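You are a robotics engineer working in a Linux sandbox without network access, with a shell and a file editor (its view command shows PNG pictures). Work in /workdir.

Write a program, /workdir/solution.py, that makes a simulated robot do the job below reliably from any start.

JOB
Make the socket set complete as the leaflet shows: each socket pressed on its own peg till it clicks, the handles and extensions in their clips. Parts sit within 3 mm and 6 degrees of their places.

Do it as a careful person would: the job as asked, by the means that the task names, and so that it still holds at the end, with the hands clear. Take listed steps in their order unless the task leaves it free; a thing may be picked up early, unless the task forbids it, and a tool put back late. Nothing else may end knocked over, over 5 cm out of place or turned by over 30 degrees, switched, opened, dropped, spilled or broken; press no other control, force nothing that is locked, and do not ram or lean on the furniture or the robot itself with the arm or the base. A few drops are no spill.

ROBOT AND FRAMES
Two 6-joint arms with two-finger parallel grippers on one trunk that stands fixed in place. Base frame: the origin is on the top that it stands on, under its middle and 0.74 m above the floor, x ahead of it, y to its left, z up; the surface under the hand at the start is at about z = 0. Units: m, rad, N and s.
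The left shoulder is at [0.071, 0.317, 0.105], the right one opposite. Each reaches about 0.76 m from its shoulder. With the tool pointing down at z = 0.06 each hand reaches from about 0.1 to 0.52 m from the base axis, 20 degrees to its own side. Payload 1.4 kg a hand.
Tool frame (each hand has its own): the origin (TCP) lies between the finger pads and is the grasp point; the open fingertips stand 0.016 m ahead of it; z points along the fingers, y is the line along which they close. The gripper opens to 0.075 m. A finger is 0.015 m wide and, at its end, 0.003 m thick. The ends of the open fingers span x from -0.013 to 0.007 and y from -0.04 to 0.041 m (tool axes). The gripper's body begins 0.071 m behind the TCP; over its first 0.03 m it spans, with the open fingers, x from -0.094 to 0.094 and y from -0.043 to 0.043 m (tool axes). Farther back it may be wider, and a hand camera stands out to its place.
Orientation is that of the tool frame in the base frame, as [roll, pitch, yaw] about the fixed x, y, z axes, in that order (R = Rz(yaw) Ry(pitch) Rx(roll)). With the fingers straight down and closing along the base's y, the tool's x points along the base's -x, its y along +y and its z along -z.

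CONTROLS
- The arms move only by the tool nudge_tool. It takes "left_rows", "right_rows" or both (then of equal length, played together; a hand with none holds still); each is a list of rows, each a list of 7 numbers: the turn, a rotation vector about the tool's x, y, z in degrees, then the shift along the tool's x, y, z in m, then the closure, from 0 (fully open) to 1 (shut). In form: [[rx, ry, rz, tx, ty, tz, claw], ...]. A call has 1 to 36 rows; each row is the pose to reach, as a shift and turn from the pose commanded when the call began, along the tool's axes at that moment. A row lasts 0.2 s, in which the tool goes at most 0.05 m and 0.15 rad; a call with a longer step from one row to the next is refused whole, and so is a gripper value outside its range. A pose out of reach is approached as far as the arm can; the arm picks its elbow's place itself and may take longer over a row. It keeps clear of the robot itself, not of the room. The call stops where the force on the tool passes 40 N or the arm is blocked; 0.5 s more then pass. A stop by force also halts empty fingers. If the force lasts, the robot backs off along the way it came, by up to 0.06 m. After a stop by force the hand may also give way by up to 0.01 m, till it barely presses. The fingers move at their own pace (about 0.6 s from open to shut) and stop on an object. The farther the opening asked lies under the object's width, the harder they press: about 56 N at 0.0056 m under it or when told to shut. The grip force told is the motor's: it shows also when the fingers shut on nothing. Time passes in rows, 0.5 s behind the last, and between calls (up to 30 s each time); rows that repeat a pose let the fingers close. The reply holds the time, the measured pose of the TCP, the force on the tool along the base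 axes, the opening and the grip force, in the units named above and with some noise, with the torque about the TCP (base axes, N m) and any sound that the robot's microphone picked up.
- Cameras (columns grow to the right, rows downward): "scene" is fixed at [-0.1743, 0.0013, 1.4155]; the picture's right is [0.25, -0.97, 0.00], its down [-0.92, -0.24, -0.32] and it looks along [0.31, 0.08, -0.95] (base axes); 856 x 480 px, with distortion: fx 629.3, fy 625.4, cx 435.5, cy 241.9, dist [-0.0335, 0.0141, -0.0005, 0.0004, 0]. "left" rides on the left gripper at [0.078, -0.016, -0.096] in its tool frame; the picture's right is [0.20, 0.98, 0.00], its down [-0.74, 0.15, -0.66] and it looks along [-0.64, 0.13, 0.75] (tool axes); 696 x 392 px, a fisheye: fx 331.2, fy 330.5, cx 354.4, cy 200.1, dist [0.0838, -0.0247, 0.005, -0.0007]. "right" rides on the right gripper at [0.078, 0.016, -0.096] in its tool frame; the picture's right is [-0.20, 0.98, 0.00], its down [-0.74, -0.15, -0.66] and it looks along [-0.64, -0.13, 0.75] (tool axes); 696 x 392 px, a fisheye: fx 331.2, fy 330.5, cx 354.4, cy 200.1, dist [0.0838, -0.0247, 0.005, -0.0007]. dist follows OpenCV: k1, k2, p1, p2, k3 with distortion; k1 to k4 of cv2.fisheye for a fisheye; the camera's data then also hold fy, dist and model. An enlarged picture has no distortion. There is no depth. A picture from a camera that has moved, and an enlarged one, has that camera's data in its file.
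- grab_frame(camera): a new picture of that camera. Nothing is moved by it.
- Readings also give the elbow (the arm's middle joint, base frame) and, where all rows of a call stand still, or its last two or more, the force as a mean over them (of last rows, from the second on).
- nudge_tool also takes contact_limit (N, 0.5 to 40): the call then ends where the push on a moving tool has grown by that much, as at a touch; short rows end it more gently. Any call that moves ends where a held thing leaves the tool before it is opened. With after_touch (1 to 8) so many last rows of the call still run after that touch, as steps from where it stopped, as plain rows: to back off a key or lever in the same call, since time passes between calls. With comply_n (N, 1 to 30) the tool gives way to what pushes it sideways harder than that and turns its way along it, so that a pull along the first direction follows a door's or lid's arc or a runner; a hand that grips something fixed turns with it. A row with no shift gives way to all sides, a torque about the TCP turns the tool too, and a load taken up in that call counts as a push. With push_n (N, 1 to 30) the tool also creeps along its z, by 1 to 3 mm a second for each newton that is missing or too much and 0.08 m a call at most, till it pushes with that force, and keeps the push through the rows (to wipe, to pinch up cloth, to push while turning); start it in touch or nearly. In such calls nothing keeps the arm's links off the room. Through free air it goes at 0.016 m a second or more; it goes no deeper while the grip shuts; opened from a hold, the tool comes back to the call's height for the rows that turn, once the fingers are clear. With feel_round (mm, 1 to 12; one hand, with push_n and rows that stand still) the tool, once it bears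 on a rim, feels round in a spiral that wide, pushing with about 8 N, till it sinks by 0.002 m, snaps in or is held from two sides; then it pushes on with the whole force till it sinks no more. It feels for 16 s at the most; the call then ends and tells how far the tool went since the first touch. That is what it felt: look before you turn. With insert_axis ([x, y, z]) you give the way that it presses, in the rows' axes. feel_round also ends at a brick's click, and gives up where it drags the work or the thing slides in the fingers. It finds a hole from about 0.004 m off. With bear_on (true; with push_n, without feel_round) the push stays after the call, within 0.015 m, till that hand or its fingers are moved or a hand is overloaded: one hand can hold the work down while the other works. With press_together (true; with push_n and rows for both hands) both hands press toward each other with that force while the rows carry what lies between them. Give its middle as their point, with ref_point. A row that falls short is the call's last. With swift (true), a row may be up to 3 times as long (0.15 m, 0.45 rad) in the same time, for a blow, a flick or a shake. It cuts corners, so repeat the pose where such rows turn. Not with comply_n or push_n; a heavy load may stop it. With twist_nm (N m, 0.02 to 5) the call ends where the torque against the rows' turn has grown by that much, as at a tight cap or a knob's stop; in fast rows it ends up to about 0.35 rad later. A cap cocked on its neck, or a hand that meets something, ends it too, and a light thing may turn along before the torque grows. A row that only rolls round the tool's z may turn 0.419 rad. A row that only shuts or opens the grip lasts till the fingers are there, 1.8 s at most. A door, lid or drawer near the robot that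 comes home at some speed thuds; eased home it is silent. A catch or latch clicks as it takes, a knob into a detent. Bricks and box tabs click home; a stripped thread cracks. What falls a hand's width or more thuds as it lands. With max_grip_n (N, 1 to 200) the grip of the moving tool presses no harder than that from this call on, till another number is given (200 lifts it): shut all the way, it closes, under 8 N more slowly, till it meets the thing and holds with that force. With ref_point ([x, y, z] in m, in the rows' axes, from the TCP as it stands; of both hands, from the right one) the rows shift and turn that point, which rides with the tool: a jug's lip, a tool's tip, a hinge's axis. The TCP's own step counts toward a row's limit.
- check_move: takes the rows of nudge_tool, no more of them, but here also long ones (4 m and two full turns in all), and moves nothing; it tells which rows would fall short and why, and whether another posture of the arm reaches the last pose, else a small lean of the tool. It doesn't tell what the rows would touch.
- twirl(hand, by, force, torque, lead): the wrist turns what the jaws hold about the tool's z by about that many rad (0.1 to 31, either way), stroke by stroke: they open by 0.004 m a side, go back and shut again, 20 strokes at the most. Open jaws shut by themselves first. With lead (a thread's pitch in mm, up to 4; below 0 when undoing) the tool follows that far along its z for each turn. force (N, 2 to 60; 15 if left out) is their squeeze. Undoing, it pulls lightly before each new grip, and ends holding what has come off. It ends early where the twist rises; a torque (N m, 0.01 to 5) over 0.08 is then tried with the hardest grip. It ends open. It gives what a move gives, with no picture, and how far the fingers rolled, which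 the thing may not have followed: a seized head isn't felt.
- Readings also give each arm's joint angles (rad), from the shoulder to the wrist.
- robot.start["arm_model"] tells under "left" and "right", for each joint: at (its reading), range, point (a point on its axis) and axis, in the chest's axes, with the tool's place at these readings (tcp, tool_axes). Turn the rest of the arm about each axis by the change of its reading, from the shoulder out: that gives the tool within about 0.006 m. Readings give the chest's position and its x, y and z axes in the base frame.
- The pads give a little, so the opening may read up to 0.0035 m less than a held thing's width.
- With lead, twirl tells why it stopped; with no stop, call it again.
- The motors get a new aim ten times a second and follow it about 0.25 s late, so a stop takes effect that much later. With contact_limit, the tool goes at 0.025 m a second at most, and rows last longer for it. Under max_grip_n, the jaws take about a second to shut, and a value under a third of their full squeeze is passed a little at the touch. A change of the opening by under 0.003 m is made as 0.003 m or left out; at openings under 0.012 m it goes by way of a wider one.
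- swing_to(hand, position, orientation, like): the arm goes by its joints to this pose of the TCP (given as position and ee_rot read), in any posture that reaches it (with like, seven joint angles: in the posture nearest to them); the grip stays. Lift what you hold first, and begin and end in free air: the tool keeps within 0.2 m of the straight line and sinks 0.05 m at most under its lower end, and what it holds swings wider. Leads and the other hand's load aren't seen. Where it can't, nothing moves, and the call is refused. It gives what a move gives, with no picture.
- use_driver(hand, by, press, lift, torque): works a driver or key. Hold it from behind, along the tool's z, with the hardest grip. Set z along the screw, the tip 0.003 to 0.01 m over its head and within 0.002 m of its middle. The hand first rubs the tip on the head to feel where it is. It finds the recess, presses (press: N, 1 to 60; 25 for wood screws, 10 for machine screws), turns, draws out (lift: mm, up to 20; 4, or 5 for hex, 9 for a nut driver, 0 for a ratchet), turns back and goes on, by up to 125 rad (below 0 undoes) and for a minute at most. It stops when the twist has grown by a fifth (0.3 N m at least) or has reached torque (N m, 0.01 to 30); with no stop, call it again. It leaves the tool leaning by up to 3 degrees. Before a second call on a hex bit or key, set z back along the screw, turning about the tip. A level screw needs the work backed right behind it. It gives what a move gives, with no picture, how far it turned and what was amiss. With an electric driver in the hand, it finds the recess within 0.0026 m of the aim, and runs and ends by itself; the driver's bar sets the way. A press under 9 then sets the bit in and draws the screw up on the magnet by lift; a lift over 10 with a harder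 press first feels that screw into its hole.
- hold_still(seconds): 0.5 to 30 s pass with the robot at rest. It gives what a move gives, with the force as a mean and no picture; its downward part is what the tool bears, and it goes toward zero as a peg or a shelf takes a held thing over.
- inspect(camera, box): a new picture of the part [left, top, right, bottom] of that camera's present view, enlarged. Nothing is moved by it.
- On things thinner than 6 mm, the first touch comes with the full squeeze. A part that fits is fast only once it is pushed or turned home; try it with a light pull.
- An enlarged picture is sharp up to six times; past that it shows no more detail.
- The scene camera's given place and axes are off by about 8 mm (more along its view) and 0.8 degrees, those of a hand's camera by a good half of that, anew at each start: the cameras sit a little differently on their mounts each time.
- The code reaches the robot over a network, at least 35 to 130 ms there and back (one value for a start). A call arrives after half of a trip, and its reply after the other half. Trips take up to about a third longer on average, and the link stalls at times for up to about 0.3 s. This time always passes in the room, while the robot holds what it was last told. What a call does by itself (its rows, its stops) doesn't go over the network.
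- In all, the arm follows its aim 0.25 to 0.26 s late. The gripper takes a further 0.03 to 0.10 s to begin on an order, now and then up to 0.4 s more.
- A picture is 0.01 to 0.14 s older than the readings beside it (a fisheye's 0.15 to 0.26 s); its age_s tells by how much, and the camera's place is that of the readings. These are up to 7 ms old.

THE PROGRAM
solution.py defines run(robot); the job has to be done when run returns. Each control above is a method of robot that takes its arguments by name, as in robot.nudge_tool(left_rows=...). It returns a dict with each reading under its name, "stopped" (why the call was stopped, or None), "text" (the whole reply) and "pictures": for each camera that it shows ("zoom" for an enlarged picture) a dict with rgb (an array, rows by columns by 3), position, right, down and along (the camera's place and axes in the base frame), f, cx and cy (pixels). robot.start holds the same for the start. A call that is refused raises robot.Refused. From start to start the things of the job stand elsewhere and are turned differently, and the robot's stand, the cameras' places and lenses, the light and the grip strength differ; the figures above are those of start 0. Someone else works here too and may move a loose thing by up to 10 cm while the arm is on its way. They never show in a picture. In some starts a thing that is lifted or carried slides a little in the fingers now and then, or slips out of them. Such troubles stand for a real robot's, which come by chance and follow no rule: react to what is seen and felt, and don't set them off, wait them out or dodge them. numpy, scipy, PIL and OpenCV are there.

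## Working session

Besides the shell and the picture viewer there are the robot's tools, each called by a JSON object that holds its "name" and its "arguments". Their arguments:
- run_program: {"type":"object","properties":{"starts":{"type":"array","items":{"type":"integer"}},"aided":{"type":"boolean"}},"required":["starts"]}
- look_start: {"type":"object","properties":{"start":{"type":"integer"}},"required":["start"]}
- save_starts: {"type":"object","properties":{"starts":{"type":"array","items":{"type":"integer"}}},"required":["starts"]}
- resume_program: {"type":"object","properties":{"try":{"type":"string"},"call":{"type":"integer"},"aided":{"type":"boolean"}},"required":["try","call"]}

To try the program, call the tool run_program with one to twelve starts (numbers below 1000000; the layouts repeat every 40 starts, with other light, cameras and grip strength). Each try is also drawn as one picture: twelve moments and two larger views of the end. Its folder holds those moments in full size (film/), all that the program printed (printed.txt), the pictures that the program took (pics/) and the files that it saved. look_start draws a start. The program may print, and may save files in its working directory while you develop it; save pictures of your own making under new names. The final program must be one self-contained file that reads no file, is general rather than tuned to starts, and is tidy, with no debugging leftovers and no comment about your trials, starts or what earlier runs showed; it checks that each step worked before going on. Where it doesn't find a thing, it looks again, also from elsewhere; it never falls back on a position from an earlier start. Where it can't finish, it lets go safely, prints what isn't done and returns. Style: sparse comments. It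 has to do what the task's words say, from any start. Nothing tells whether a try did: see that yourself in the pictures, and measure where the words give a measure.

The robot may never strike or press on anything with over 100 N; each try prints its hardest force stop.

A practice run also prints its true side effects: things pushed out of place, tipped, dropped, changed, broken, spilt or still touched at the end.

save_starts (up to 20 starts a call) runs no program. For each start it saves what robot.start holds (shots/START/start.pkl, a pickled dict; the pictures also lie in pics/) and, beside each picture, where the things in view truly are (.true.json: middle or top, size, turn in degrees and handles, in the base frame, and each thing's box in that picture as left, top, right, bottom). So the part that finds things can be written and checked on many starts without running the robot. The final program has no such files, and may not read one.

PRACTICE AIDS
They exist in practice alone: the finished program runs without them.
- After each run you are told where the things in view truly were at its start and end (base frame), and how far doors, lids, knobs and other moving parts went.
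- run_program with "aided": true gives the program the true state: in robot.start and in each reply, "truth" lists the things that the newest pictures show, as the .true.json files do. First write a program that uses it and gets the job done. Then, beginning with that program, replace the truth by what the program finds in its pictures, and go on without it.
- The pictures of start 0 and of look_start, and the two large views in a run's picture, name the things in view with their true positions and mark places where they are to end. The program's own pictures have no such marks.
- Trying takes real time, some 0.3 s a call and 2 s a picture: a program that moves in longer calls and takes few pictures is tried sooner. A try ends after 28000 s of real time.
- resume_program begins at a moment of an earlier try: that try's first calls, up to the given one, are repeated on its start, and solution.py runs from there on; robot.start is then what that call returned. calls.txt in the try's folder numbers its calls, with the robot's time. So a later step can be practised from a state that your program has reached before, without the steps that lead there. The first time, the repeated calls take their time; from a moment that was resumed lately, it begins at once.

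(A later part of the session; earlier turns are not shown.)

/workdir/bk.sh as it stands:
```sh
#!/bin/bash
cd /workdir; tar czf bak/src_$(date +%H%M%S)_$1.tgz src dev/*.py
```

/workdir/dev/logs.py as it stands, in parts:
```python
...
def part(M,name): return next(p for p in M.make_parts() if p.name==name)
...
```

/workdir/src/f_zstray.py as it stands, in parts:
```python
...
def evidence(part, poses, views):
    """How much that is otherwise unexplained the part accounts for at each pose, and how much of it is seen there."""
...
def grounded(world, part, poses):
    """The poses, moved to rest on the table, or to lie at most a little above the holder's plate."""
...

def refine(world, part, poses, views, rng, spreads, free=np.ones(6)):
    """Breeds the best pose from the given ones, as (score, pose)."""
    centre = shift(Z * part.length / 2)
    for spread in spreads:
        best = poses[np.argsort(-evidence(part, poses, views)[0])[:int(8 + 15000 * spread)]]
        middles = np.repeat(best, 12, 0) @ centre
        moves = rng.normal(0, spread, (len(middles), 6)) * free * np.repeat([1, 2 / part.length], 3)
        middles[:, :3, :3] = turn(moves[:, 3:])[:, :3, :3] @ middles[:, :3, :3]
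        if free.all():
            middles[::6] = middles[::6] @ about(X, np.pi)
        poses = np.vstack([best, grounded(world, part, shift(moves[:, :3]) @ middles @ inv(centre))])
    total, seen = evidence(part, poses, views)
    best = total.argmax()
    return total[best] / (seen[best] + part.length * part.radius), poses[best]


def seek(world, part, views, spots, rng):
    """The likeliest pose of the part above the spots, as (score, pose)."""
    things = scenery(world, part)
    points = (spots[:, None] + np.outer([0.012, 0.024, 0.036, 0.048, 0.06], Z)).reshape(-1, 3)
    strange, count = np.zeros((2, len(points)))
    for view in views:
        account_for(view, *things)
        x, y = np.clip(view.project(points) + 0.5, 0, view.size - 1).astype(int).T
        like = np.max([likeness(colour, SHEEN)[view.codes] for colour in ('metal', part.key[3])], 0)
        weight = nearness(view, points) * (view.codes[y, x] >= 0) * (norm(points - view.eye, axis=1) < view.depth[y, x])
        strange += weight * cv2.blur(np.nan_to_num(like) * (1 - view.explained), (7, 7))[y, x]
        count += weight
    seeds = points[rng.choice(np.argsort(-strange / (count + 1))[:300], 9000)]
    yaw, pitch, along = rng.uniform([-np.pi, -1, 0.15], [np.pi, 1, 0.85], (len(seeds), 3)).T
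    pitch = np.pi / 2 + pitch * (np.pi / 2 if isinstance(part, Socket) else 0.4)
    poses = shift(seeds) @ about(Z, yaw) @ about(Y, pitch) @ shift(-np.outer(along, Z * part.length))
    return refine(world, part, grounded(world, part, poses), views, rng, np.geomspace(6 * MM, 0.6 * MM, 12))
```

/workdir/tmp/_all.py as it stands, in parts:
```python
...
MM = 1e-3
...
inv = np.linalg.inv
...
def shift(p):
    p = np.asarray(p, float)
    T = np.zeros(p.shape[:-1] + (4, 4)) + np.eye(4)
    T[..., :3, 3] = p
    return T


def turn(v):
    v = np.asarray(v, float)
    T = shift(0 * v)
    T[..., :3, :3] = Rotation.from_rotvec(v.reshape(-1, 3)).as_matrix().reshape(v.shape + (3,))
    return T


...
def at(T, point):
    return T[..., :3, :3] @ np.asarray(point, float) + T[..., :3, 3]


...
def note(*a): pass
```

```bash
cd /workdir; cat src/i_job.py; cat dev/dbg.py dev/x1.py dev/x2.py
```

```text
# ---------------------------------------------------------------- the job

def aligned(actual, wanted, along):
    """The smallest motion that brings a part's axis, and the point so far along it, to where they are wanted."""
    swing = np.cross(actual[:3, 2], wanted[:3, 2])
    return shift(at(wanted, Z * along)) @ turn(swing) @ shift(-at(actual, Z * along))


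class Job(Lookout):
    def spot(self, part, view):
        """Corrects the part's pose from a close view."""
        self.mark_others(part, [view])
        score, pose = polish(part, part.pose, [view], strict=False)
        ends = 0
        if isinstance(part, Tool):
            ends, slid = slide_along(part, pose, view)
            pose = slid if ends > 0.25 else pose
        note('spot', part.name, score, ends, (pose - part.pose)[:3, 3] / MM)
        if score < 0.3:
            part.lose()
            raise Trouble(f'the {part.name} is no longer where it was')
        part.pose = pose

    def pick(self, part, leg):
        arm, grip = leg.arm, inv(part.pose) @ leg.source
        self.travel(arm, arm.joints_for(hovering(arm, leg.source)), leg.grasp.width + TAKING_SPARE)
        self.spot(part, arm.look())
        compare(self, part, part.pose)
        arm.settle(hovering(arm, part.pose @ grip, 10 * MM), Z * TIP, 2 * MM, 3)
        arm.line(part.pose @ grip, learn=False)
        arm.set_opening(0)
        width = arm.reading('gripper_width')
        hold = inv(arm.pose) @ part.pose
        note('  width', arm.hand, (width - leg.grasp.width) / MM, (inv(leg.grasp.hold) @ hold)[:3, 3] / MM, twist(leg.grasp.hold)[3:] / DEG)
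        if abs(width + 1.2 * MM - leg.grasp.width) > 4 * MM:
            arm.set_opening(leg.grasp.width + TAKING_SPARE)
            part.lose(fallen=True)
            raise Trouble(f'missed the {part.name}')
        centred = hold.copy()
        centred[1, 2:] = 0, 0
        arm.held, arm.width = part, width
        arm.hold = aligned(hold, centred, at(inv(hold), Z * TIP)[2]) @ hold
        arm.line(hovering(arm, arm.pose))

    def measure_hold(self, arm):
        """Fits the held socket to an enlarged picture."""
        part = arm.held
        pixels = arm.lens.image_of(apply(inv(arm.mount) @ arm.hold, part_surface(part)))
        view = arm.look(np.r_[np.maximum(pixels.min(0) - 15, 0), np.minimum(pixels.max(0) + 15, arm.lens.size)])
        fits = []
        for slide in (0, -6 * MM, 6 * MM, -12 * MM):
            start = view.tool @ arm.hold @ shift(Z * slide)
            fits.append(fit_part(part, view, start, view.tool @ shift(Z * 0.008), [3 * MM, 1.5 * MM, 2 * MM, 0.01, 0.012, 0.01]))
            if fits[-1].share > 0.6:
                break
        fit = max(fits, key=lambda fit: fit.share)
        hold = inv(view.tool) @ fit.pose
        note('  hold', len(fits), fit.inliers, fit.share, twist(hold @ inv(arm.hold))[3:] / DEG, (hold - arm.hold)[:3, 3] / MM)
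        if fit.share < 0.36:
            raise Trouble(f'the {part.name} has shifted in the fingers')
        arm.hold = hold

    def sight_part(self, arm):
        """The held part's pose, by sight of the holder."""
        view = arm.look()
        self.sight_holder(arm, view)
        compare(self, arm.held, view.tool @ arm.hold)
        return view.tool @ arm.hold

    def lower(self, arm):
        """Lines the held part up over its mount and lowers it; gives the tool's pose with the part at home."""
        part = arm.held
        home = self.world.home(part)
        arm.line(raised(aligned(arm.pose @ arm.hold, home, part.datum) @ arm.pose, part.clearance + 5 * MM))
        goal = aligned(self.sight_part(arm), home, part.datum) @ arm.pose
        arm.settle(raised(goal, part.clearance), at(arm.hold, Z * part.datum), 1.2 * MM, 6)
        arm.clicked = False
        arm.line(goal, step=0.004, learn=False)
        note('  down', (at(arm.pose @ arm.hold, Z * part.datum) - at(goal @ arm.hold, Z * part.datum)) / MM, arm.reading('ft_force'))
        return goal

    def press(self, arm, goal):
        """Pushes the held socket down ever harder until it clicks, unless it stands on top of its peg."""
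        foot, relaxed = arm.hold[:3, 3], arm.aim
        for force in (14, 18, 22):
            if arm.clicked:
                break
            arm.push(foot, force)
            miss = at(arm.pose, foot) - at(goal, foot)
            note('  push', force, miss / MM, arm.reading('ft_force'))
            if miss[2] > 6.5 * MM or norm(miss[:2]) > 5 * MM:
                break
        if arm.aim_known:
            arm.send([relaxed] * 2)

    def release(self, arm, spare):
        arm.set_opening(arm.reading('gripper_width') + spare + 1.5 * MM)
        arm.held = None
        arm.line(hovering(arm, arm.pose))

    def seat_socket(self, arm):
        """The picture leaves a held socket's distance a little open, so a miss is followed by nearer and farther guesses."""
        part = arm.held
        for farther in np.array([-1, -3, 0.5, -2, 2, -4.5]) * MM:
            self.measure_hold(arm)
            seen = arm.hold
            sight = seen[:3, 3] - arm.mount[:3, 3]
            arm.hold = shift(sight * farther / norm(np.cross(sight, seen[:3, 2]))) @ seen
            goal = self.lower(arm)
            self.press(arm, goal)
            if arm.clicked:
                part.pose, part.seated = self.world.home(part), True
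                self.release(arm, LEAVING_SPARE)
                return
            arm.line(raised(goal, 30 * MM))
            arm.hold = seen
        raise Trouble(f'the {part.name} does not click home')

    def seat_tool(self, arm):
        """Lays the tool in its clips and rubs it to and fro, so that it drops between the end stops."""
        part = arm.held
        goal = self.lower(arm)
        axis, point = self.world.home(part)[:3, 2], at(arm.hold, Z * part.datum)
        for slide in (5 * MM, -5 * MM, 0):
            height = (at(arm.pose, point) - at(goal, point))[2]
            arm.line(shift(axis * slide + Z * (height - 3 * MM * bool(slide))) @ goal, step=0.002, learn=False)
            note('  rub', (at(arm.pose, point) - at(goal, point)) / MM, arm.reading('ft_force'))
        part.pose = self.world.home(part)
        self.release(arm, LEAVING_SPARE)
        self.check_tool(arm, part)

    def check_tool(self, arm, part):
        """Looks from the side whether a tool lies level between its end stops."""
        home = self.world.home(part)
        axis = apply(home, np.outer(np.linspace(-0.01, part.length + 0.01, 7), Z))
        joints, quality = self.view_choices(arm, axis)
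        sight = unit(at(arm.pose_for(joints), arm.mount[:3, 3]) - axis[3])
        merit = quality.min(1) + quality.mean(1) - abs(sight @ home[:3, 2]) - 2 * abs(sight[:, 2] - 0.75)
        self.travel(arm, joints[merit.argmax()], 5 * MM)
        view = arm.look()
        self.sight_holder(arm, view)
        slides = np.arange(-14, 15) * MM
        poses = self.world.holder @ [part.lodged(slide) for slide in slides]
        scores = agreement(part, poses, [view], strict=False)
        best = scores.argmax()
        part.pose, part.seated = poses[best], abs(slides[best]) < END_PLAY
        note('  check', scores[best], slides[best] / MM)
        compare(self, part, part.pose)
        if scores[best] < 0.3:
            part.lose(fallen=True)

    def set_down(self, arm, rest):
        part = arm.held
        goal = aligned(arm.pose @ arm.hold, rest, part.length / 2) @ arm.pose
        arm.settle(raised(goal, 8 * MM), Z * TIP, 3 * MM, 2)
        arm.line(raised(goal, -2.5 * MM), learn=False)
        part.pose = shift(rest[:3, 3] * [1, 1, 0]) if rest[2, 2] > 0.7 else rest
        self.release(arm, TAKING_SPARE)

    def carry(self, leg):
        part, arm = leg.part, leg.arm
        self.pick(part, leg)
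        self.travel(arm, arm.joints_for(hovering(arm, leg.target)))
        if leg.rest is not None:
            self.set_down(arm, leg.rest)
        elif isinstance(part, Socket):
            self.seat_socket(arm)
        else:
            self.seat_tool(arm)

    def put_back(self, arm):
        """Sets the held part down, by choice where it came from."""
        part = arm.held
        grasp = Grasp(arm.hold, arm.width, 0.0)
        places = [part.pose, *resting_places(self.world, part, present_stance(part)[0], self.rng, 12)]
        choices = [approaches(self.world, arm, part, place, [grasp], TAKING_SPARE) for place in places]
        k = np.argmax([merits[0] + 4 * self.rng.random() + 3 * (i == 0) for i, (merits, _) in enumerate(choices)])
        if choices[k][0][0] == -np.inf:
            raise Trouble(f'no place to set the {part.name} down')
        self.travel(arm, arm.joints_for(hovering(arm, choices[k][1][0])))
        self.set_down(arm, places[k])
        part.fallen = True

    def recover(self):
        """Gets the hands clear and empty after a setback."""
        for arm in self.arms:
            self.get_clear(arm)
            for _ in range(3):
                if arm.held:
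                    with suppress(Trouble):
                        self.put_back(arm)
                    self.get_clear(arm)

    def put_home(self, part):
        setbacks = 0
        for _ in range(12):
            if part.seated or setbacks > 5:
                break
            try:
                if part.pose is None and not self.find(part):
                    break
                leg = plan_leg(self.world, part, self.rng, whim=min(setbacks, 4))
                if leg.part is None:
                    note('NO WAY', part.name, part.middle / MM)
                    break
                note('LEG', leg.part.name, leg.arm.hand, leg.merit, 'home' if leg.rest is None else 'rest')
                self.carry(leg)
            except Trouble as trouble:
                setbacks += 1
                note('TROUBLE', str(trouble))
                self.recover()
        checkpoint(self, part.name)

    def complete(self):
        self.draw_in()
        self.find_holder()
        for arm in self.arms:
            self.calibrate(arm)
        self.survey()
        checkpoint(self, 'survey')
        for _ in range(3):
            for part in self.world.parts:
                self.put_home(part)
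            for part in self.world.parts:
                if isinstance(part, Tool) and part.seated:
                    self.check_tool(min(self.arms, key=lambda arm: norm(arm.base[:3, 3] - part.middle)), part)
            if all(part.seated for part in self.world.parts):
                break

    def withdraw(self):
        for arm in self.arms:
            self.travel(arm, arm.parking)
import pickle,time,traceback,os,re
LOG=[];SHOW=False;NOTES=open('notes.txt','w');CALLS=[0]
def note(*a,show=False):
    s=' '.join(x if isinstance(x,str) else str(np.round(np.asarray(x,float),2 if np.ndim(x)==0 else 1).tolist()) for x in a)
    NOTES.write(f'{CALLS[0]} {s}\n');NOTES.flush()
    if show: print(s)
class Counted:
    def __init__(s,r): s._r=r
    def __getattr__(s,k):
        v=getattr(s._r,k)
        if k in('start','Refused'): return v
        def f(**kw):
            CALLS[0]+=1
            if CALLS[0]>1000: raise SystemError('call cap')
            r=v(**kw)
            t=r['text'];heard=[l for l in t.split('\n') if not re.match('(left_|right_|time|chest|truth|\\s*$)',l) and 'stops so far' not in l and 'joints allow' not in l]
            if 'truth' in r: TRUTH[:]=r['truth']
            if heard and k not in('grab_frame','inspect'): note('    TEXT',k,' | '.join(heard)[:600])
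            return r
        return f
_look=Arm.look
def _l(self,box=None):
    v=_look(self,box)
    LOG.append(dict(call=CALLS[0],hand=self.hand,png=cv2.imencode('.png',v.rgb)[1],lens=v.lens,pose=v.pose,tool=v.tool,joints=v.joints,gain=v.gain,opening=v.opening,
        truth=list(TRUTH),held=self.held and self.held.name,hold=self.hold,zoom=box is not None,holder=JOB[0].world.holder if JOB else None,parts={p.name:(p.pose,p.seated) for p in JOB[0].world.parts} if JOB else None))
    return v
Arm.look=_l
JOB=[];TRUTH=[];MOVES=[]
_send=Arm.send
def _s(self,aims,opening=None):
    a0,q0=self.aim.copy(),self.joints
    try: _send(self,aims,opening)
    finally: MOVES.append(dict(call=CALLS[0],hand=self.hand,a0=a0,q0=q0,a=self.aim.copy(),q=self.joints,F=self.reading('ft_force'),M=self.reading('ft_torque'),held=self.held and self.held.name,hold=self.hold,base=self.read_base,edges=self.edges.copy(),sag=self.sag(self.joints)))
Arm.send=_s
def checkpoint(job,name):
    r=job.robot;job.robot=None;V=job.views;job.views=[]
    st=dict(arms=[{k:v for k,v in a.__dict__.items() if k not in('robot','reply','lens','held')}|dict(lens=dict(a.lens.__dict__,rgb=None),held=a.held and a.held.name) for a in job.arms],
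        world={k:v for k,v in job.world.__dict__.items() if k not in('arms','parts')},parts={p.name:(p.pose,p.seated) for p in job.world.parts},calls=CALLS[0])
    job.robot=r;job.views=V;pickle.dump(st,open(f'ck_{CALLS[0]}.pkl','wb'));note('CHECKPOINT',name,str(CALLS[0]))
def restore(robot,path):
    st=pickle.load(open(path,'rb'));job=Job.__new__(Job);job.robot=robot;job.arms=[];job.rng=np.random.default_rng(1);job.views=[]
    for d in st['arms']:
        a=Arm.__new__(Arm);a.__dict__.update(d);l=View.__new__(View);l.__dict__.update(d['lens']);a.lens=l;a.clicked=False;a.aim_known=False;a.__dict__.setdefault('edges',np.array([-Arm.FRICTION,Arm.FRICTION]));a.robot=robot;a.reply=robot.start;job.arms.append(a)
    job.world=World(job.arms);job.world.__dict__.update(st['world']);CALLS[0]=st['calls']
    for p in job.world.parts:
        p.pose,p.seated=st['parts'][p.name]
        for a in job.arms:
            if a.held==p.name: a.held=p
    JOB[:]=[job];return job
def save(): pickle.dump(LOG,open('log.pkl','wb'));pickle.dump(MOVES,open('moves.pkl','wb'))

def true_of(part):
    return next((t for t in TRUTH if t['name'] in(part.name,part.name.replace(' socket','-banded socket'))),None)
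def compare(job,part,pose):
    t=true_of(part);H=next((t for t in TRUTH if 'holder' in t['name']),None)
    if H: compare.H=shift(np.array(H['centre'])*[1,1,0])@about(Z,H['yaw']*DEG)
    c=Z*part.length/2;mine=at(inv(job.world.holder)@pose,c)-at(part.home,c)
    if t and hasattr(compare,'H'): note('   VS est',mine/MM,'true',(at(inv(compare.H),t['centre'])-at(part.home,c))/MM,'tilt',t['tilt'],'yaw',t['yaw'])
    else: note('   VS est',mine/MM)
def run(robot):
    t=time.time();robot=Counted(robot)
    try:
        job=Job(robot);JOB[:]=[job];w=job.world
        job.complete();job.withdraw()
        print('left:',[p.name for p in w.parts if not p.seated])
    except Exception: print(traceback.format_exc()[-420:])
    save();print('real',round(time.time()-t),'calls',CALLS[0])
class Dropper(Job):
    def drop(self,arm):
        part=arm.held;w=self.world;rng=self.rng2
        if rng.random()<.55:
            for _ in range(40):
                goal=shift(np.r_[rng.normal(0,[.04,.07]),rng.uniform(0,.05)])@arm.pose
                m=at(inv(w.holder)@goal@arm.hold,Z*part.length/2)
                if (abs(m[:2])<HOLDER_HALF).all() and arm.reaches(goal) and w.slack(arm,arm.joints_for(goal)[None],arm.width+.012)[0]>.012:
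                    self.travel(arm,arm.joints_for(goal));break
        part.pose=arm.pose@arm.hold;arm.held=None;arm.set_opening(arm.width+12*MM);part.lose(fallen=True);part.seated=True
        self.get_clear(arm);note('DROP',part.name,part.last_seen/MM)
        spots=grid(np.arange(-.1,.101,.01),np.arange(-.1,.101,.01),[0]);spots=spots[norm(spots,axis=1)<.1]+part.last_seen*[1,1,0]
        self.scan(spots,4.0);note('DROPEND',part.name)
    def seat_socket(self,arm): return self.drop(arm) if arm.held in self.drops else Job.seat_socket(self,arm)
    def seat_tool(self,arm): return self.drop(arm) if arm.held in self.drops else Job.seat_tool(self,arm)
    def find(self,part):
        if part.last_seen is None: return False
        spots=self.world.free_spots();spots=spots[norm((spots-part.last_seen)[:,:2],axis=1)<.13+part.length/3]
        note('DROP',part.name,part.last_seen/MM)
        views=self.scan(spots);note('DROPEND',part.name)
        return self.identify(part,views,spots)
def run(robot):
    t=time.time();robot=Counted(robot)
    try:
        job=Dropper(robot);JOB[:]=[job];w=job.world
        seed=int(abs(robot.start['left_position'][1])*1e4);job.rng2=np.random.default_rng(seed)
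        job.draw_in();job.find_holder()
        for arm in job.arms: job.calibrate(arm)
        job.survey();checkpoint(job,'survey')
        job.drops=[w.parts[job.rng2.integers(a,b)] for a,b in((0,5),(5,9),(9,12),(10,12),(12,16),(16,20))]
        for p in w.parts: job.put_home(p)
        job.withdraw()
        print('left:',[p.name for p in w.parts if not p.seated])
    except Exception: print(traceback.format_exc()[-420:])
    save();print('real',round(time.time()-t),'calls',CALLS[0])
```

```bash
cd /workdir; cat tmp/sk.py dev/drops.py dev/smoke.py; cat ev.sh nt.sh; cat tmp/ck4.py; ls runs | tail -20
```

```text
from sys import path,argv;path[:0]=['/workdir/dev']
from drops import *;import os
M=load('\ndef note(*a): pass');from _all import *
ims=[];C=cases(argv[1]);K=eval(argv[2]) if len(argv)>2 else range(len(C));nv=int(argv[3]) if len(argv)>3 else 99
F=f'/workdir/tmp/found_{argv[1]}.pkl';found=pickle.load(open(F,'rb')) if os.path.exists(F) else {}
def q(v,p):
    px=v.project(p+grid([-.03,0,.03],[-.03,0,.03],[0]));k=np.clip(px,0,v.size-1).astype(int);return (v.codes[k[:,1],k[:,0]]>=0).mean()*2-norm(v.eye-p)*3
for i in K:
    c=C[i];V=case_views(M,c)[:nv];job=case_job(M,c,V);w=job.world;P={p.name:p for p in w.parts};t=time.time()
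    for j in range(i):
        if C[j]['run']==c['run'] and j in found and P[C[j]['name']].pose is None and found[j][0]>.12: P[C[j]['name']].pose=found[j][1];P[C[j]['name']].seated=False
    for p in w.parts: p.seated&=p.pose is not None
    part=P[c['name']];spots=grid(np.arange(-.13,.131,.005),np.arange(-.13,.131,.005),[0]);spots=spots[norm(spots,axis=1)<.13]+c['at']*[1,1,0]
    s,pose=seek(w,part,V,spots,np.random.default_rng(i));found[i]=(s,pose);m=at(pose,Z*part.length/2)
    tr=next((t for v in V[::-1] for t in v.truth if t['name'] in(part.name,part.name.replace(' socket','-banded socket'))),None)
    H=next(t for v in V for t in v.truth if 'holder' in t['name']) if tr else None;e=''
    if tr: e=np.round((at(inv(w.holder),m)-at(inv(shift(np.array(H['centre'])*[1,1,0])@about(Z,H['yaw']*DEG)),tr['centre']))/MM).astype(int)
    if tr and isinstance(part,Tool): e=f"{e} yaw{(np.degrees(np.arctan2(pose[1,2],pose[0,2]))-tr['yaw']+180)%360-180:.0f}"
    print(i,part.name.replace(' socket',''),f'{s:.2f} z{m[2]/MM:.0f} el{np.degrees(np.arcsin(pose[2,2])):.0f} d{norm((m-c["at"])[:2])/MM:.0f}',e,end='; ',flush=True)
    a=max(V,key=lambda v:q(v,m));b=max(V,key=lambda v:q(v,m)+norm(unit(v.eye-m)-unit(a.eye-m)))
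    for v in (a,b):
        im,pr=crop(v,m,part.length*.6+.015,190)
        for _,S in part_solids(part,pose): cv2.polylines(im,[cv2.convexHull((pr(S)*16).astype(np.int32))],True,(0,255,0),1,cv2.LINE_AA,4)
        cv2.putText(im,f'{i} {part.name[:11]} {s:.2f}',(2,12),0,.42,(255,255,0),1);ims.append(im)
pickle.dump(found,open(F,'wb'));sheet(ims,10,190)
import sys,re,glob;sys.path[:0]=['/workdir/dev']
from logs import *
def cases(prefix):
    out=[]
    for d in sorted(glob.glob('/workdir/runs/%s*'%prefix)):
        for l in open(d+'/notes.txt'):
            m=re.match(r'(\d+) DROP (.*) \[(.*)\]',l)
            if m: cur=dict(run=d.split('/')[-1],a=int(m[1]),name=m[2],at=np.array(eval(m[3]))/1e3)
            if 'DROPEND' in l: cur['b']=int(l.split()[0]);out.append(cur)
    return out
def case_views(M,c): return logviews(M,c['run'],calls=range(c['a']+1,c['b']+1))
def case_job(M,c,V):
    ck=min(int(f.split('_')[-1][:-4]) for f in glob.glob(f'/workdir/runs/{c["run"]}/ck_*'));job=offline(M,c['run'],ck)
    for p in job.world.parts: p.pose,p.seated=V[0].parts[p.name]
    return job
def crop(v,p,half,size=240):
    """Undistorted crop looking at p."""
    z=(p-v.eye)/np.linalg.norm(p-v.eye);x=np.cross(z,[0,0,1.]);x/=np.linalg.norm(x);y=np.cross(z,x)
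    g=np.linspace(-half,half,size);P=p+g[None,:,None]*x+g[:,None,None]*y;px=v.project(P).astype(np.float32)
    im=cv2.remap(np.clip(v.rgb*v.gain,0,255).astype(np.uint8),px[...,0],px[...,1],cv2.INTER_CUBIC)
    def proj(Q):
        d=Q-v.eye;d=d/(d@z)[...,None]*np.linalg.norm(p-v.eye);return (np.stack([d@x,d@y],-1)/half+1)*(size-1)/2
    return im,proj
"""Runs the logic on a kinematic mock, with made-up vision and random faults."""
import sys,collections;sys.path[:0]=['/workdir/dev']
from data import *
M=load('\nNOTES=[]\ndef note(*a): NOTES.append(a)\ndef compare(*a): pass\ndef checkpoint(*a): pass');from _all import *
n=int(sys.argv[1]);fault=float(sys.argv[2]);rng=np.random.default_rng(n);r=Robot(M,n);job=Job(r);w=job.world;t=time.time()
TRUE={p.name:true_pose(M,p,np.eye(4),r.truth) for p in w.parts}
for i,(k,v) in enumerate(TRUE.items()):
    if v is None: TRUE[k]=shift([.1+.012*i,r.holder()[1,3]+.56*(-1)**i,0])
keep=sys.argv[3].split(',') if len(sys.argv)>3 else None
M.search_holder=lambda *a:r.holder();M.search_leaflet=lambda v,H:H@shift(Y*.16);M.white_balance=lambda *a:np.ones(3,np.float32)
M.fit_edges=lambda view,e,start,*a,**k:Fit(start,np.eye(6)*1e6,500,.8 if rng.random()>fault else .2)
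Arm.calibrate=lambda s,q,c,i:s.sightings.append((q,c,i))
def loc(part,views,spots,*a,**k): return [(.8,TRUE[part.name])]
M.locate=loc;M.polish=lambda part,pose,*a,**k:(.8 if rng.random()>fault else .1,pose);M.slide_along=lambda p,pose,v:(.5,pose)
M.agreement=lambda part,poses,*a,**k:.8-abs(np.arange(len(poses))-len(poses)//2)*.01
pick=Job.pick
def _p(s,part,leg):
    r.grip[leg.arm.hand]=0;r.want=leg.grasp.width-.001;pick(s,part,leg)
Job.pick=_p;nud=r.nudge_tool
def _n(**k):
    h='left' if 'left_rows' in k else 'right';a=job.arms[h=='right'];c=k[h+'_rows'][-1][6]
    if c==1 and not a.held and r.width[h]>.01: r.grip[h]=r.want
    if c<1: r.grip[h]=0
    o=nud(**k);a.reply=o
    if a.held and isinstance(a.held,Socket) and norm(at(a.pose,a.hold[:3,3])-w.home(a.held)[:3,3])<.02 and (a.pose@a.hold)[2,3]<PLATE-.002 and rng.random()>fault: o['text']='heard: snap'
    if rng.random()<fault/8 and job.views and all(p.pose is not None for p in w.parts): o['stopped']='force';r.cmd={h:r.T(h) for h in r.cmd}
    if a.held and rng.random()<fault/10: r.grip[h]=0;o[h+'_gripper_width']=0;r.cmd={h:r.T(h) for h in r.cmd}
    return o
r.nudge_tool=_n
if keep:
    sv=Job.survey
    def _s(s):
        sv(s)
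        for p in w.parts:
            if not any(p.name.startswith(k) for k in keep): p.pose,p.seated=w.home(p),True
    Job.survey=_s
M.Job=lambda robot:job
if hasattr(M,'run'): M.run(r)
else: job.complete();job.withdraw()
print('left',[p.name for p in w.parts if not p.seated],'calls',r.calls,round(time.time()-t),'s',collections.Counter(' '.join(str(x)[:38] for x in a[:2]) for a in M.NOTES if a[0] in('TROUBLE','TOUR','NO WAY')))
#!/bin/bash
# ev.sh RUNPREFIX : the unusual events of each run
for d in /workdir/runs/$1*; do echo "== $(basename $d)"; python - $d <<'PY'
import sys,re
last='';out=[];n=0;leg=''
for l in open(sys.argv[1]+'/notes.txt'):
    l=re.sub(' +',' ',l.strip());c,_,t=l.partition(' ');s=None
    if t.startswith('LEG'):
        leg=t[4:];n=0
        if 'rest' in t and 'socket' in t: s=t
    elif t.startswith('down'):
        n+=1
        if n>1: s=f'retry{n} '+leg.split(' socket')[0]
    elif t.startswith(('TROUBLE','TOUR','NO WAY')): s=t.replace('TROUBLE ','T ').replace('the ','').replace('is no longer where it was','gone').replace('something slipped out of','slip')[:70]
    elif t.startswith('TEXT') and re.sub(r'TEXT \w+ ','',t)!='heard: snap': s=re.sub(r'TEXT \w+ ','',t)[:70]
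    elif t.startswith('identify'):
        v=re.findall(r'[\d.]+',t)
        if int(c)>140 or not v or float(v[0])<5.5 or (len(v)>1 and float(v[1])>.75*float(v[0])): s='id '+t[9:].replace(' socket','')
    elif t.startswith('check'):
        v=[float(x) for x in t.split()[1:]]
        if v[0]<.45 or abs(v[1])>2.2: s=t
    if s: out.append(c+' '+s)
print('; '.join(out)[:int(sys.argv[2]) if len(sys.argv)>2 else 1900])
PY
done
#!/bin/bash
# nt.sh RUN [pattern-to-drop]
grep -v " in \[\|holder\|CHECK${2:+\|$2}" /workdir/runs/$1*/notes.txt | cut -c1-150 | sed 's/\.0\b//g; s/, /,/g; s/  */ /g'
from sys import path,argv;path[:0]=['/workdir/dev','/workdir/tmp']
from ck import *
M=load('\ndef note(*a): pass');from _all import *
G=gather(M,['040','037','041']);rows={}
def slope(part,home,v):
    z0,z1,r,_=part.sections[1];eye=at(inv(home),v.eye)
    zs=np.linspace(z0+7*MM,z1-5*MM,40);P=on_side(np.arctan2(eye[1],eye[0])/DEG+np.arcsin(np.linspace(-.95,.6,24)*np.sign(eye[1]))/DEG,r,zs)
    A=np.arange(-12,12.1,.25)*DEG;piv=shift(np.outer(np.where(A>0,*part.clips),Z))
    px=v.project(apply(home@piv@about(Y,A)@inv(piv),P));I=sample(v.smooth(.6).mean(2),px).reshape(len(A),24,40)
    sc=np.abs(np.diff(I.mean(2),axis=1)).sum(1)/np.abs(np.diff(I,axis=1)).mean(2).sum(1)
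    return A[sc.argmax()]/DEG,sc.max(),sc[48]
for c,job,v,part in G:
    w=job.world;home=w.home(part);a,q,q0=slope(part,home,v);ag=polish.__globals__['agreement'](part,home@shift(np.outer([-2*MM,0,2*MM],Z)),[v],False).max()
    rows.setdefault(part.name,[]).append(f"{'BAD ' if c['true'][2]>(7 if 'ratchet' in part.name else 2) else ''}{a:g} q{q*100:.0f}/{q0*100:.0f} a{ag*100:.0f}")
for k,r in rows.items(): print(k,' | '.join(r))
035_start55
036_start52
037_start44
037_start61
037_start76
037_start86
037_start92
037_start95
040_start44
040_start61
040_start76
040_start86
040_start92
040_start95
041_start44
041_start61
041_start76
041_start86
041_start92
041_start95
```

```bash
cd /workdir; ./bk.sh preseek >/dev/null; cat tmp/ed.py dev/logs.py | head -70; cp tmp/found_041.pkl tmp/found_041_old.pkl
python - <<'E'
import sys;sys.path[:0]=['/workdir/tmp']
from ed import *
s=open('/workdir/src/f_zstray.py').read()
a=s.index('def refine(');b=s.index('def seek(')
s=s[:a]+'''def refine(world, part, poses, views, rng, spreads, free=1.0):
    """Breeds the best pose from the given ones."""
    centre = shift(Z * part.length / 2)
    for spread in spreads:
        best = poses[np.argsort(-evidence(part, poses, views)[0])[:int(8 + 15000 * spread)]]
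        middles = np.repeat(best, 12, 0) @ centre
        moves = rng.normal(0, spread, (len(middles), 6)) * free * np.repeat([1, 2 / part.length], 3)
        middles[:, :3, :3] = turn(moves[:, 3:])[:, :3, :3] @ middles[:, :3, :3]
        poses = np.vstack([best, grounded(world, part, shift(moves[:, :3]) @ middles @ inv(centre))])
    return poses[evidence(part, poses, views)[0].argmax()]


'''+s[b:]
s=s.replace('''    return refine(world, part, grounded(world, part, poses), views, rng, np.geomspace(6 * MM, 0.6 * MM, 12))
''','''    centre = shift(Z * part.length / 2)
    pose = refine(world, part, grounded(world, part, poses), views, rng, np.geomspace(6 * MM, 1.5 * MM, 7))
    turns = np.array([0 * X, 2 * X, X, -X, Y, -Y][:6 if isinstance(part, Socket) else 2]) * np.pi / 2
    poses = np.array([refine(world, part, start[None], views, rng, np.geomspace(3 * MM, 0.5 * MM, 10))
                      for start in grounded(world, part, pose @ centre @ turn(turns) @ inv(centre))])
    total, seen = evidence(part, poses, views)
    best = total.argmax()
    note('  seek', part.name, 100 * total / (seen + part.length * part.radius), at(poses[best], centre[:3, 3]) / MM, poses[best, :3, 2])
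    return total[best] / (seen[best] + part.length * part.radius), poses[best]
''')
open('/workdir/src/f_zstray.py','w').write(s)
E
time python tmp/sk.py 041
```

```text
def sub(f,a,b):
    f='/workdir/src/'+f if '/' not in f else f
    s=open(f).read();assert a in s,(f,a);open(f,'w').write(s.replace(a,b))
def cut(f,a,b,new):
    f='/workdir/src/'+f;s=open(f).read();i=s.index(a);j=s.index(b,i) if b else len(s);open(f,'w').write(s[:i]+new+s[j:])
import sys;sys.path[:0]=['/workdir/dev']
from data import *
def logviews(M,run,first=0,calls=None):
    out=[]
    for d in pickle.load(open(f'/workdir/runs/{run}/log.pkl','rb')):
        if d['call']<first or (calls and d['call'] not in calls): continue
        v=M.View.__new__(M.View);v.__dict__.update(d);v.rgb=cv2.imdecode(d['png'],1);v.size=np.array(v.rgb.shape[1::-1])
        v.codes=v.backdrop=np.where(M.hand_cover(v),-1,M.colour_codes(v.smooth(0.6)));out.append(v)
    return out
def part(M,name): return next(p for p in M.make_parts() if p.name==name)
def sheet(ims,cols,w,h=None):
    h=h or w;o=[]
    for im in ims:
        s=min(w/im.shape[1],h/im.shape[0]);im=cv2.resize(im,None,fx=s,fy=s,interpolation=cv2.INTER_AREA if s<1 else cv2.INTER_CUBIC)[:h,:w];o.append(np.pad(im,((0,h-im.shape[0]),(0,w-im.shape[1]),(0,0))))
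    o+=[o[0]*0]*(-len(o)%cols);cv2.imwrite('/workdir/tmp/a.png',np.vstack([np.hstack(o[i:i+cols]) for i in range(0,len(o),cols)])[...,::-1])
def dots(im,px,col,r=1):
    for p in px: cv2.circle(im,(int(p[0]*16),int(p[1]*16)),int(r*16),col,-1,cv2.LINE_AA,4)
def offline(M,run,ck):
    st=pickle.load(open(f'/workdir/runs/{run}/ck_{ck}.pkl','rb'));job=M.Job(Robot(M,int(run.split('start')[1])%40))
    for a,d in zip(job.arms,st['arms']):
        l=a.lens;a.__dict__.update(d);a.lens=l;a.held=None
    job.world.__dict__.update(st['world'])
    for p in job.world.parts: p.pose,p.seated=st['parts'][p.name][:2]
    return job
0 red 0.41 z22 el22 d31 [-1  1  1]; 1 red 0.44 z22 el22 d8 [2 1 1]; 2 orange 0.53 z33 el0 d68 [ 0 -2  0]; 3 blue 0.45 z26 el-2 d34 [-1  2  0]; 4 white 0.37 z26 el9 d24 [2 2 3]; 5 black 0.45 z13 el-13 d23 [-1 -1  2]; 6 grey 0.36 z29 el-25 d21 ; 7 deep green 0.39 z32 el-6 d64 ; 8 deep blue 0.51 z11 el-1 d42 ; 9 long extension 0.37 z36 el-7 d15 [ 6 -3  1] yaw1; 10 orange 0.41 z33 el3 d36 [ 0 -2  0]; 11 blue 0.56 z32 el84 d5 [0 0 1]; 12 black 0.47 z23 el-8 d46 [-5 -2  0]; 13 deep red 0.63 z15 el-0 d74 ; 14 deep green 0.39 z24 el0 d47 ; 15 deep blue 0.63 z11 el-2 d56 ; 16 short extension 0.23 z25 el-8 d18 [-10  13  -6] yaw174; 17 purple 0.51 z25 el-3 d27 [1 0 1]; 18 black 0.28 z23 el-3 d42 [-4 -1  0]; 19 deep yellow 0.59 z14 el0 d76 ; 20 short extension 0.46 z27 el1 d4 [-1 -6  2] yaw-177; 21 orange 0.49 z22 el87 d18 [0 0 1]; 22 orange 0.44 z22 el85 d5 [0 3 1]; 23 orange 0.53 z41 el71 d6 [ 0 -1  1]; 24 blue 0.52 z35 el10 d20 [ 1  1 -1]; 25 white 0.33 z25 el-3 d28 [-3  3  2]; 26 black 0.41 z24 el-10 d39 [-1 -1  1]; 27 deep green 0.29 z34 el15 d35 ; 28 short extension 0.13 z35 el-20 d43 [-188  191   25] yaw-66; 29 yellow 0.42 z31 el1 d40 [ 2 -1  1]; 30 purple 0.47 z29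 el1 d23 [3 0 2]; 31 white 0.42 z34 el65 d7 [ 4 -5  3]; 32 black 0.44 z23 el-4 d37 [ 0 -1  0]; 33 deep red 0.36 z27 el0 d42 ; 34 ratchet handle 0.28 z38 el-2 d8 [-5  2 -7] yaw1; 35 short extension 0.52 z10 el-3 d17 [2 1 0] yaw2; 36 short extension 0.51 z24 el1 d2 [ 0 -3  0] yaw4; 37 spinner handle 0.40 z41 el7 d7 [-5 -3  3] yaw-0; 38 long extension 0.51 z10 el-2 d47 [3 1 0] yaw2; 
real	2m8.384s
user	2m4.559s
sys	0m3.730s
```

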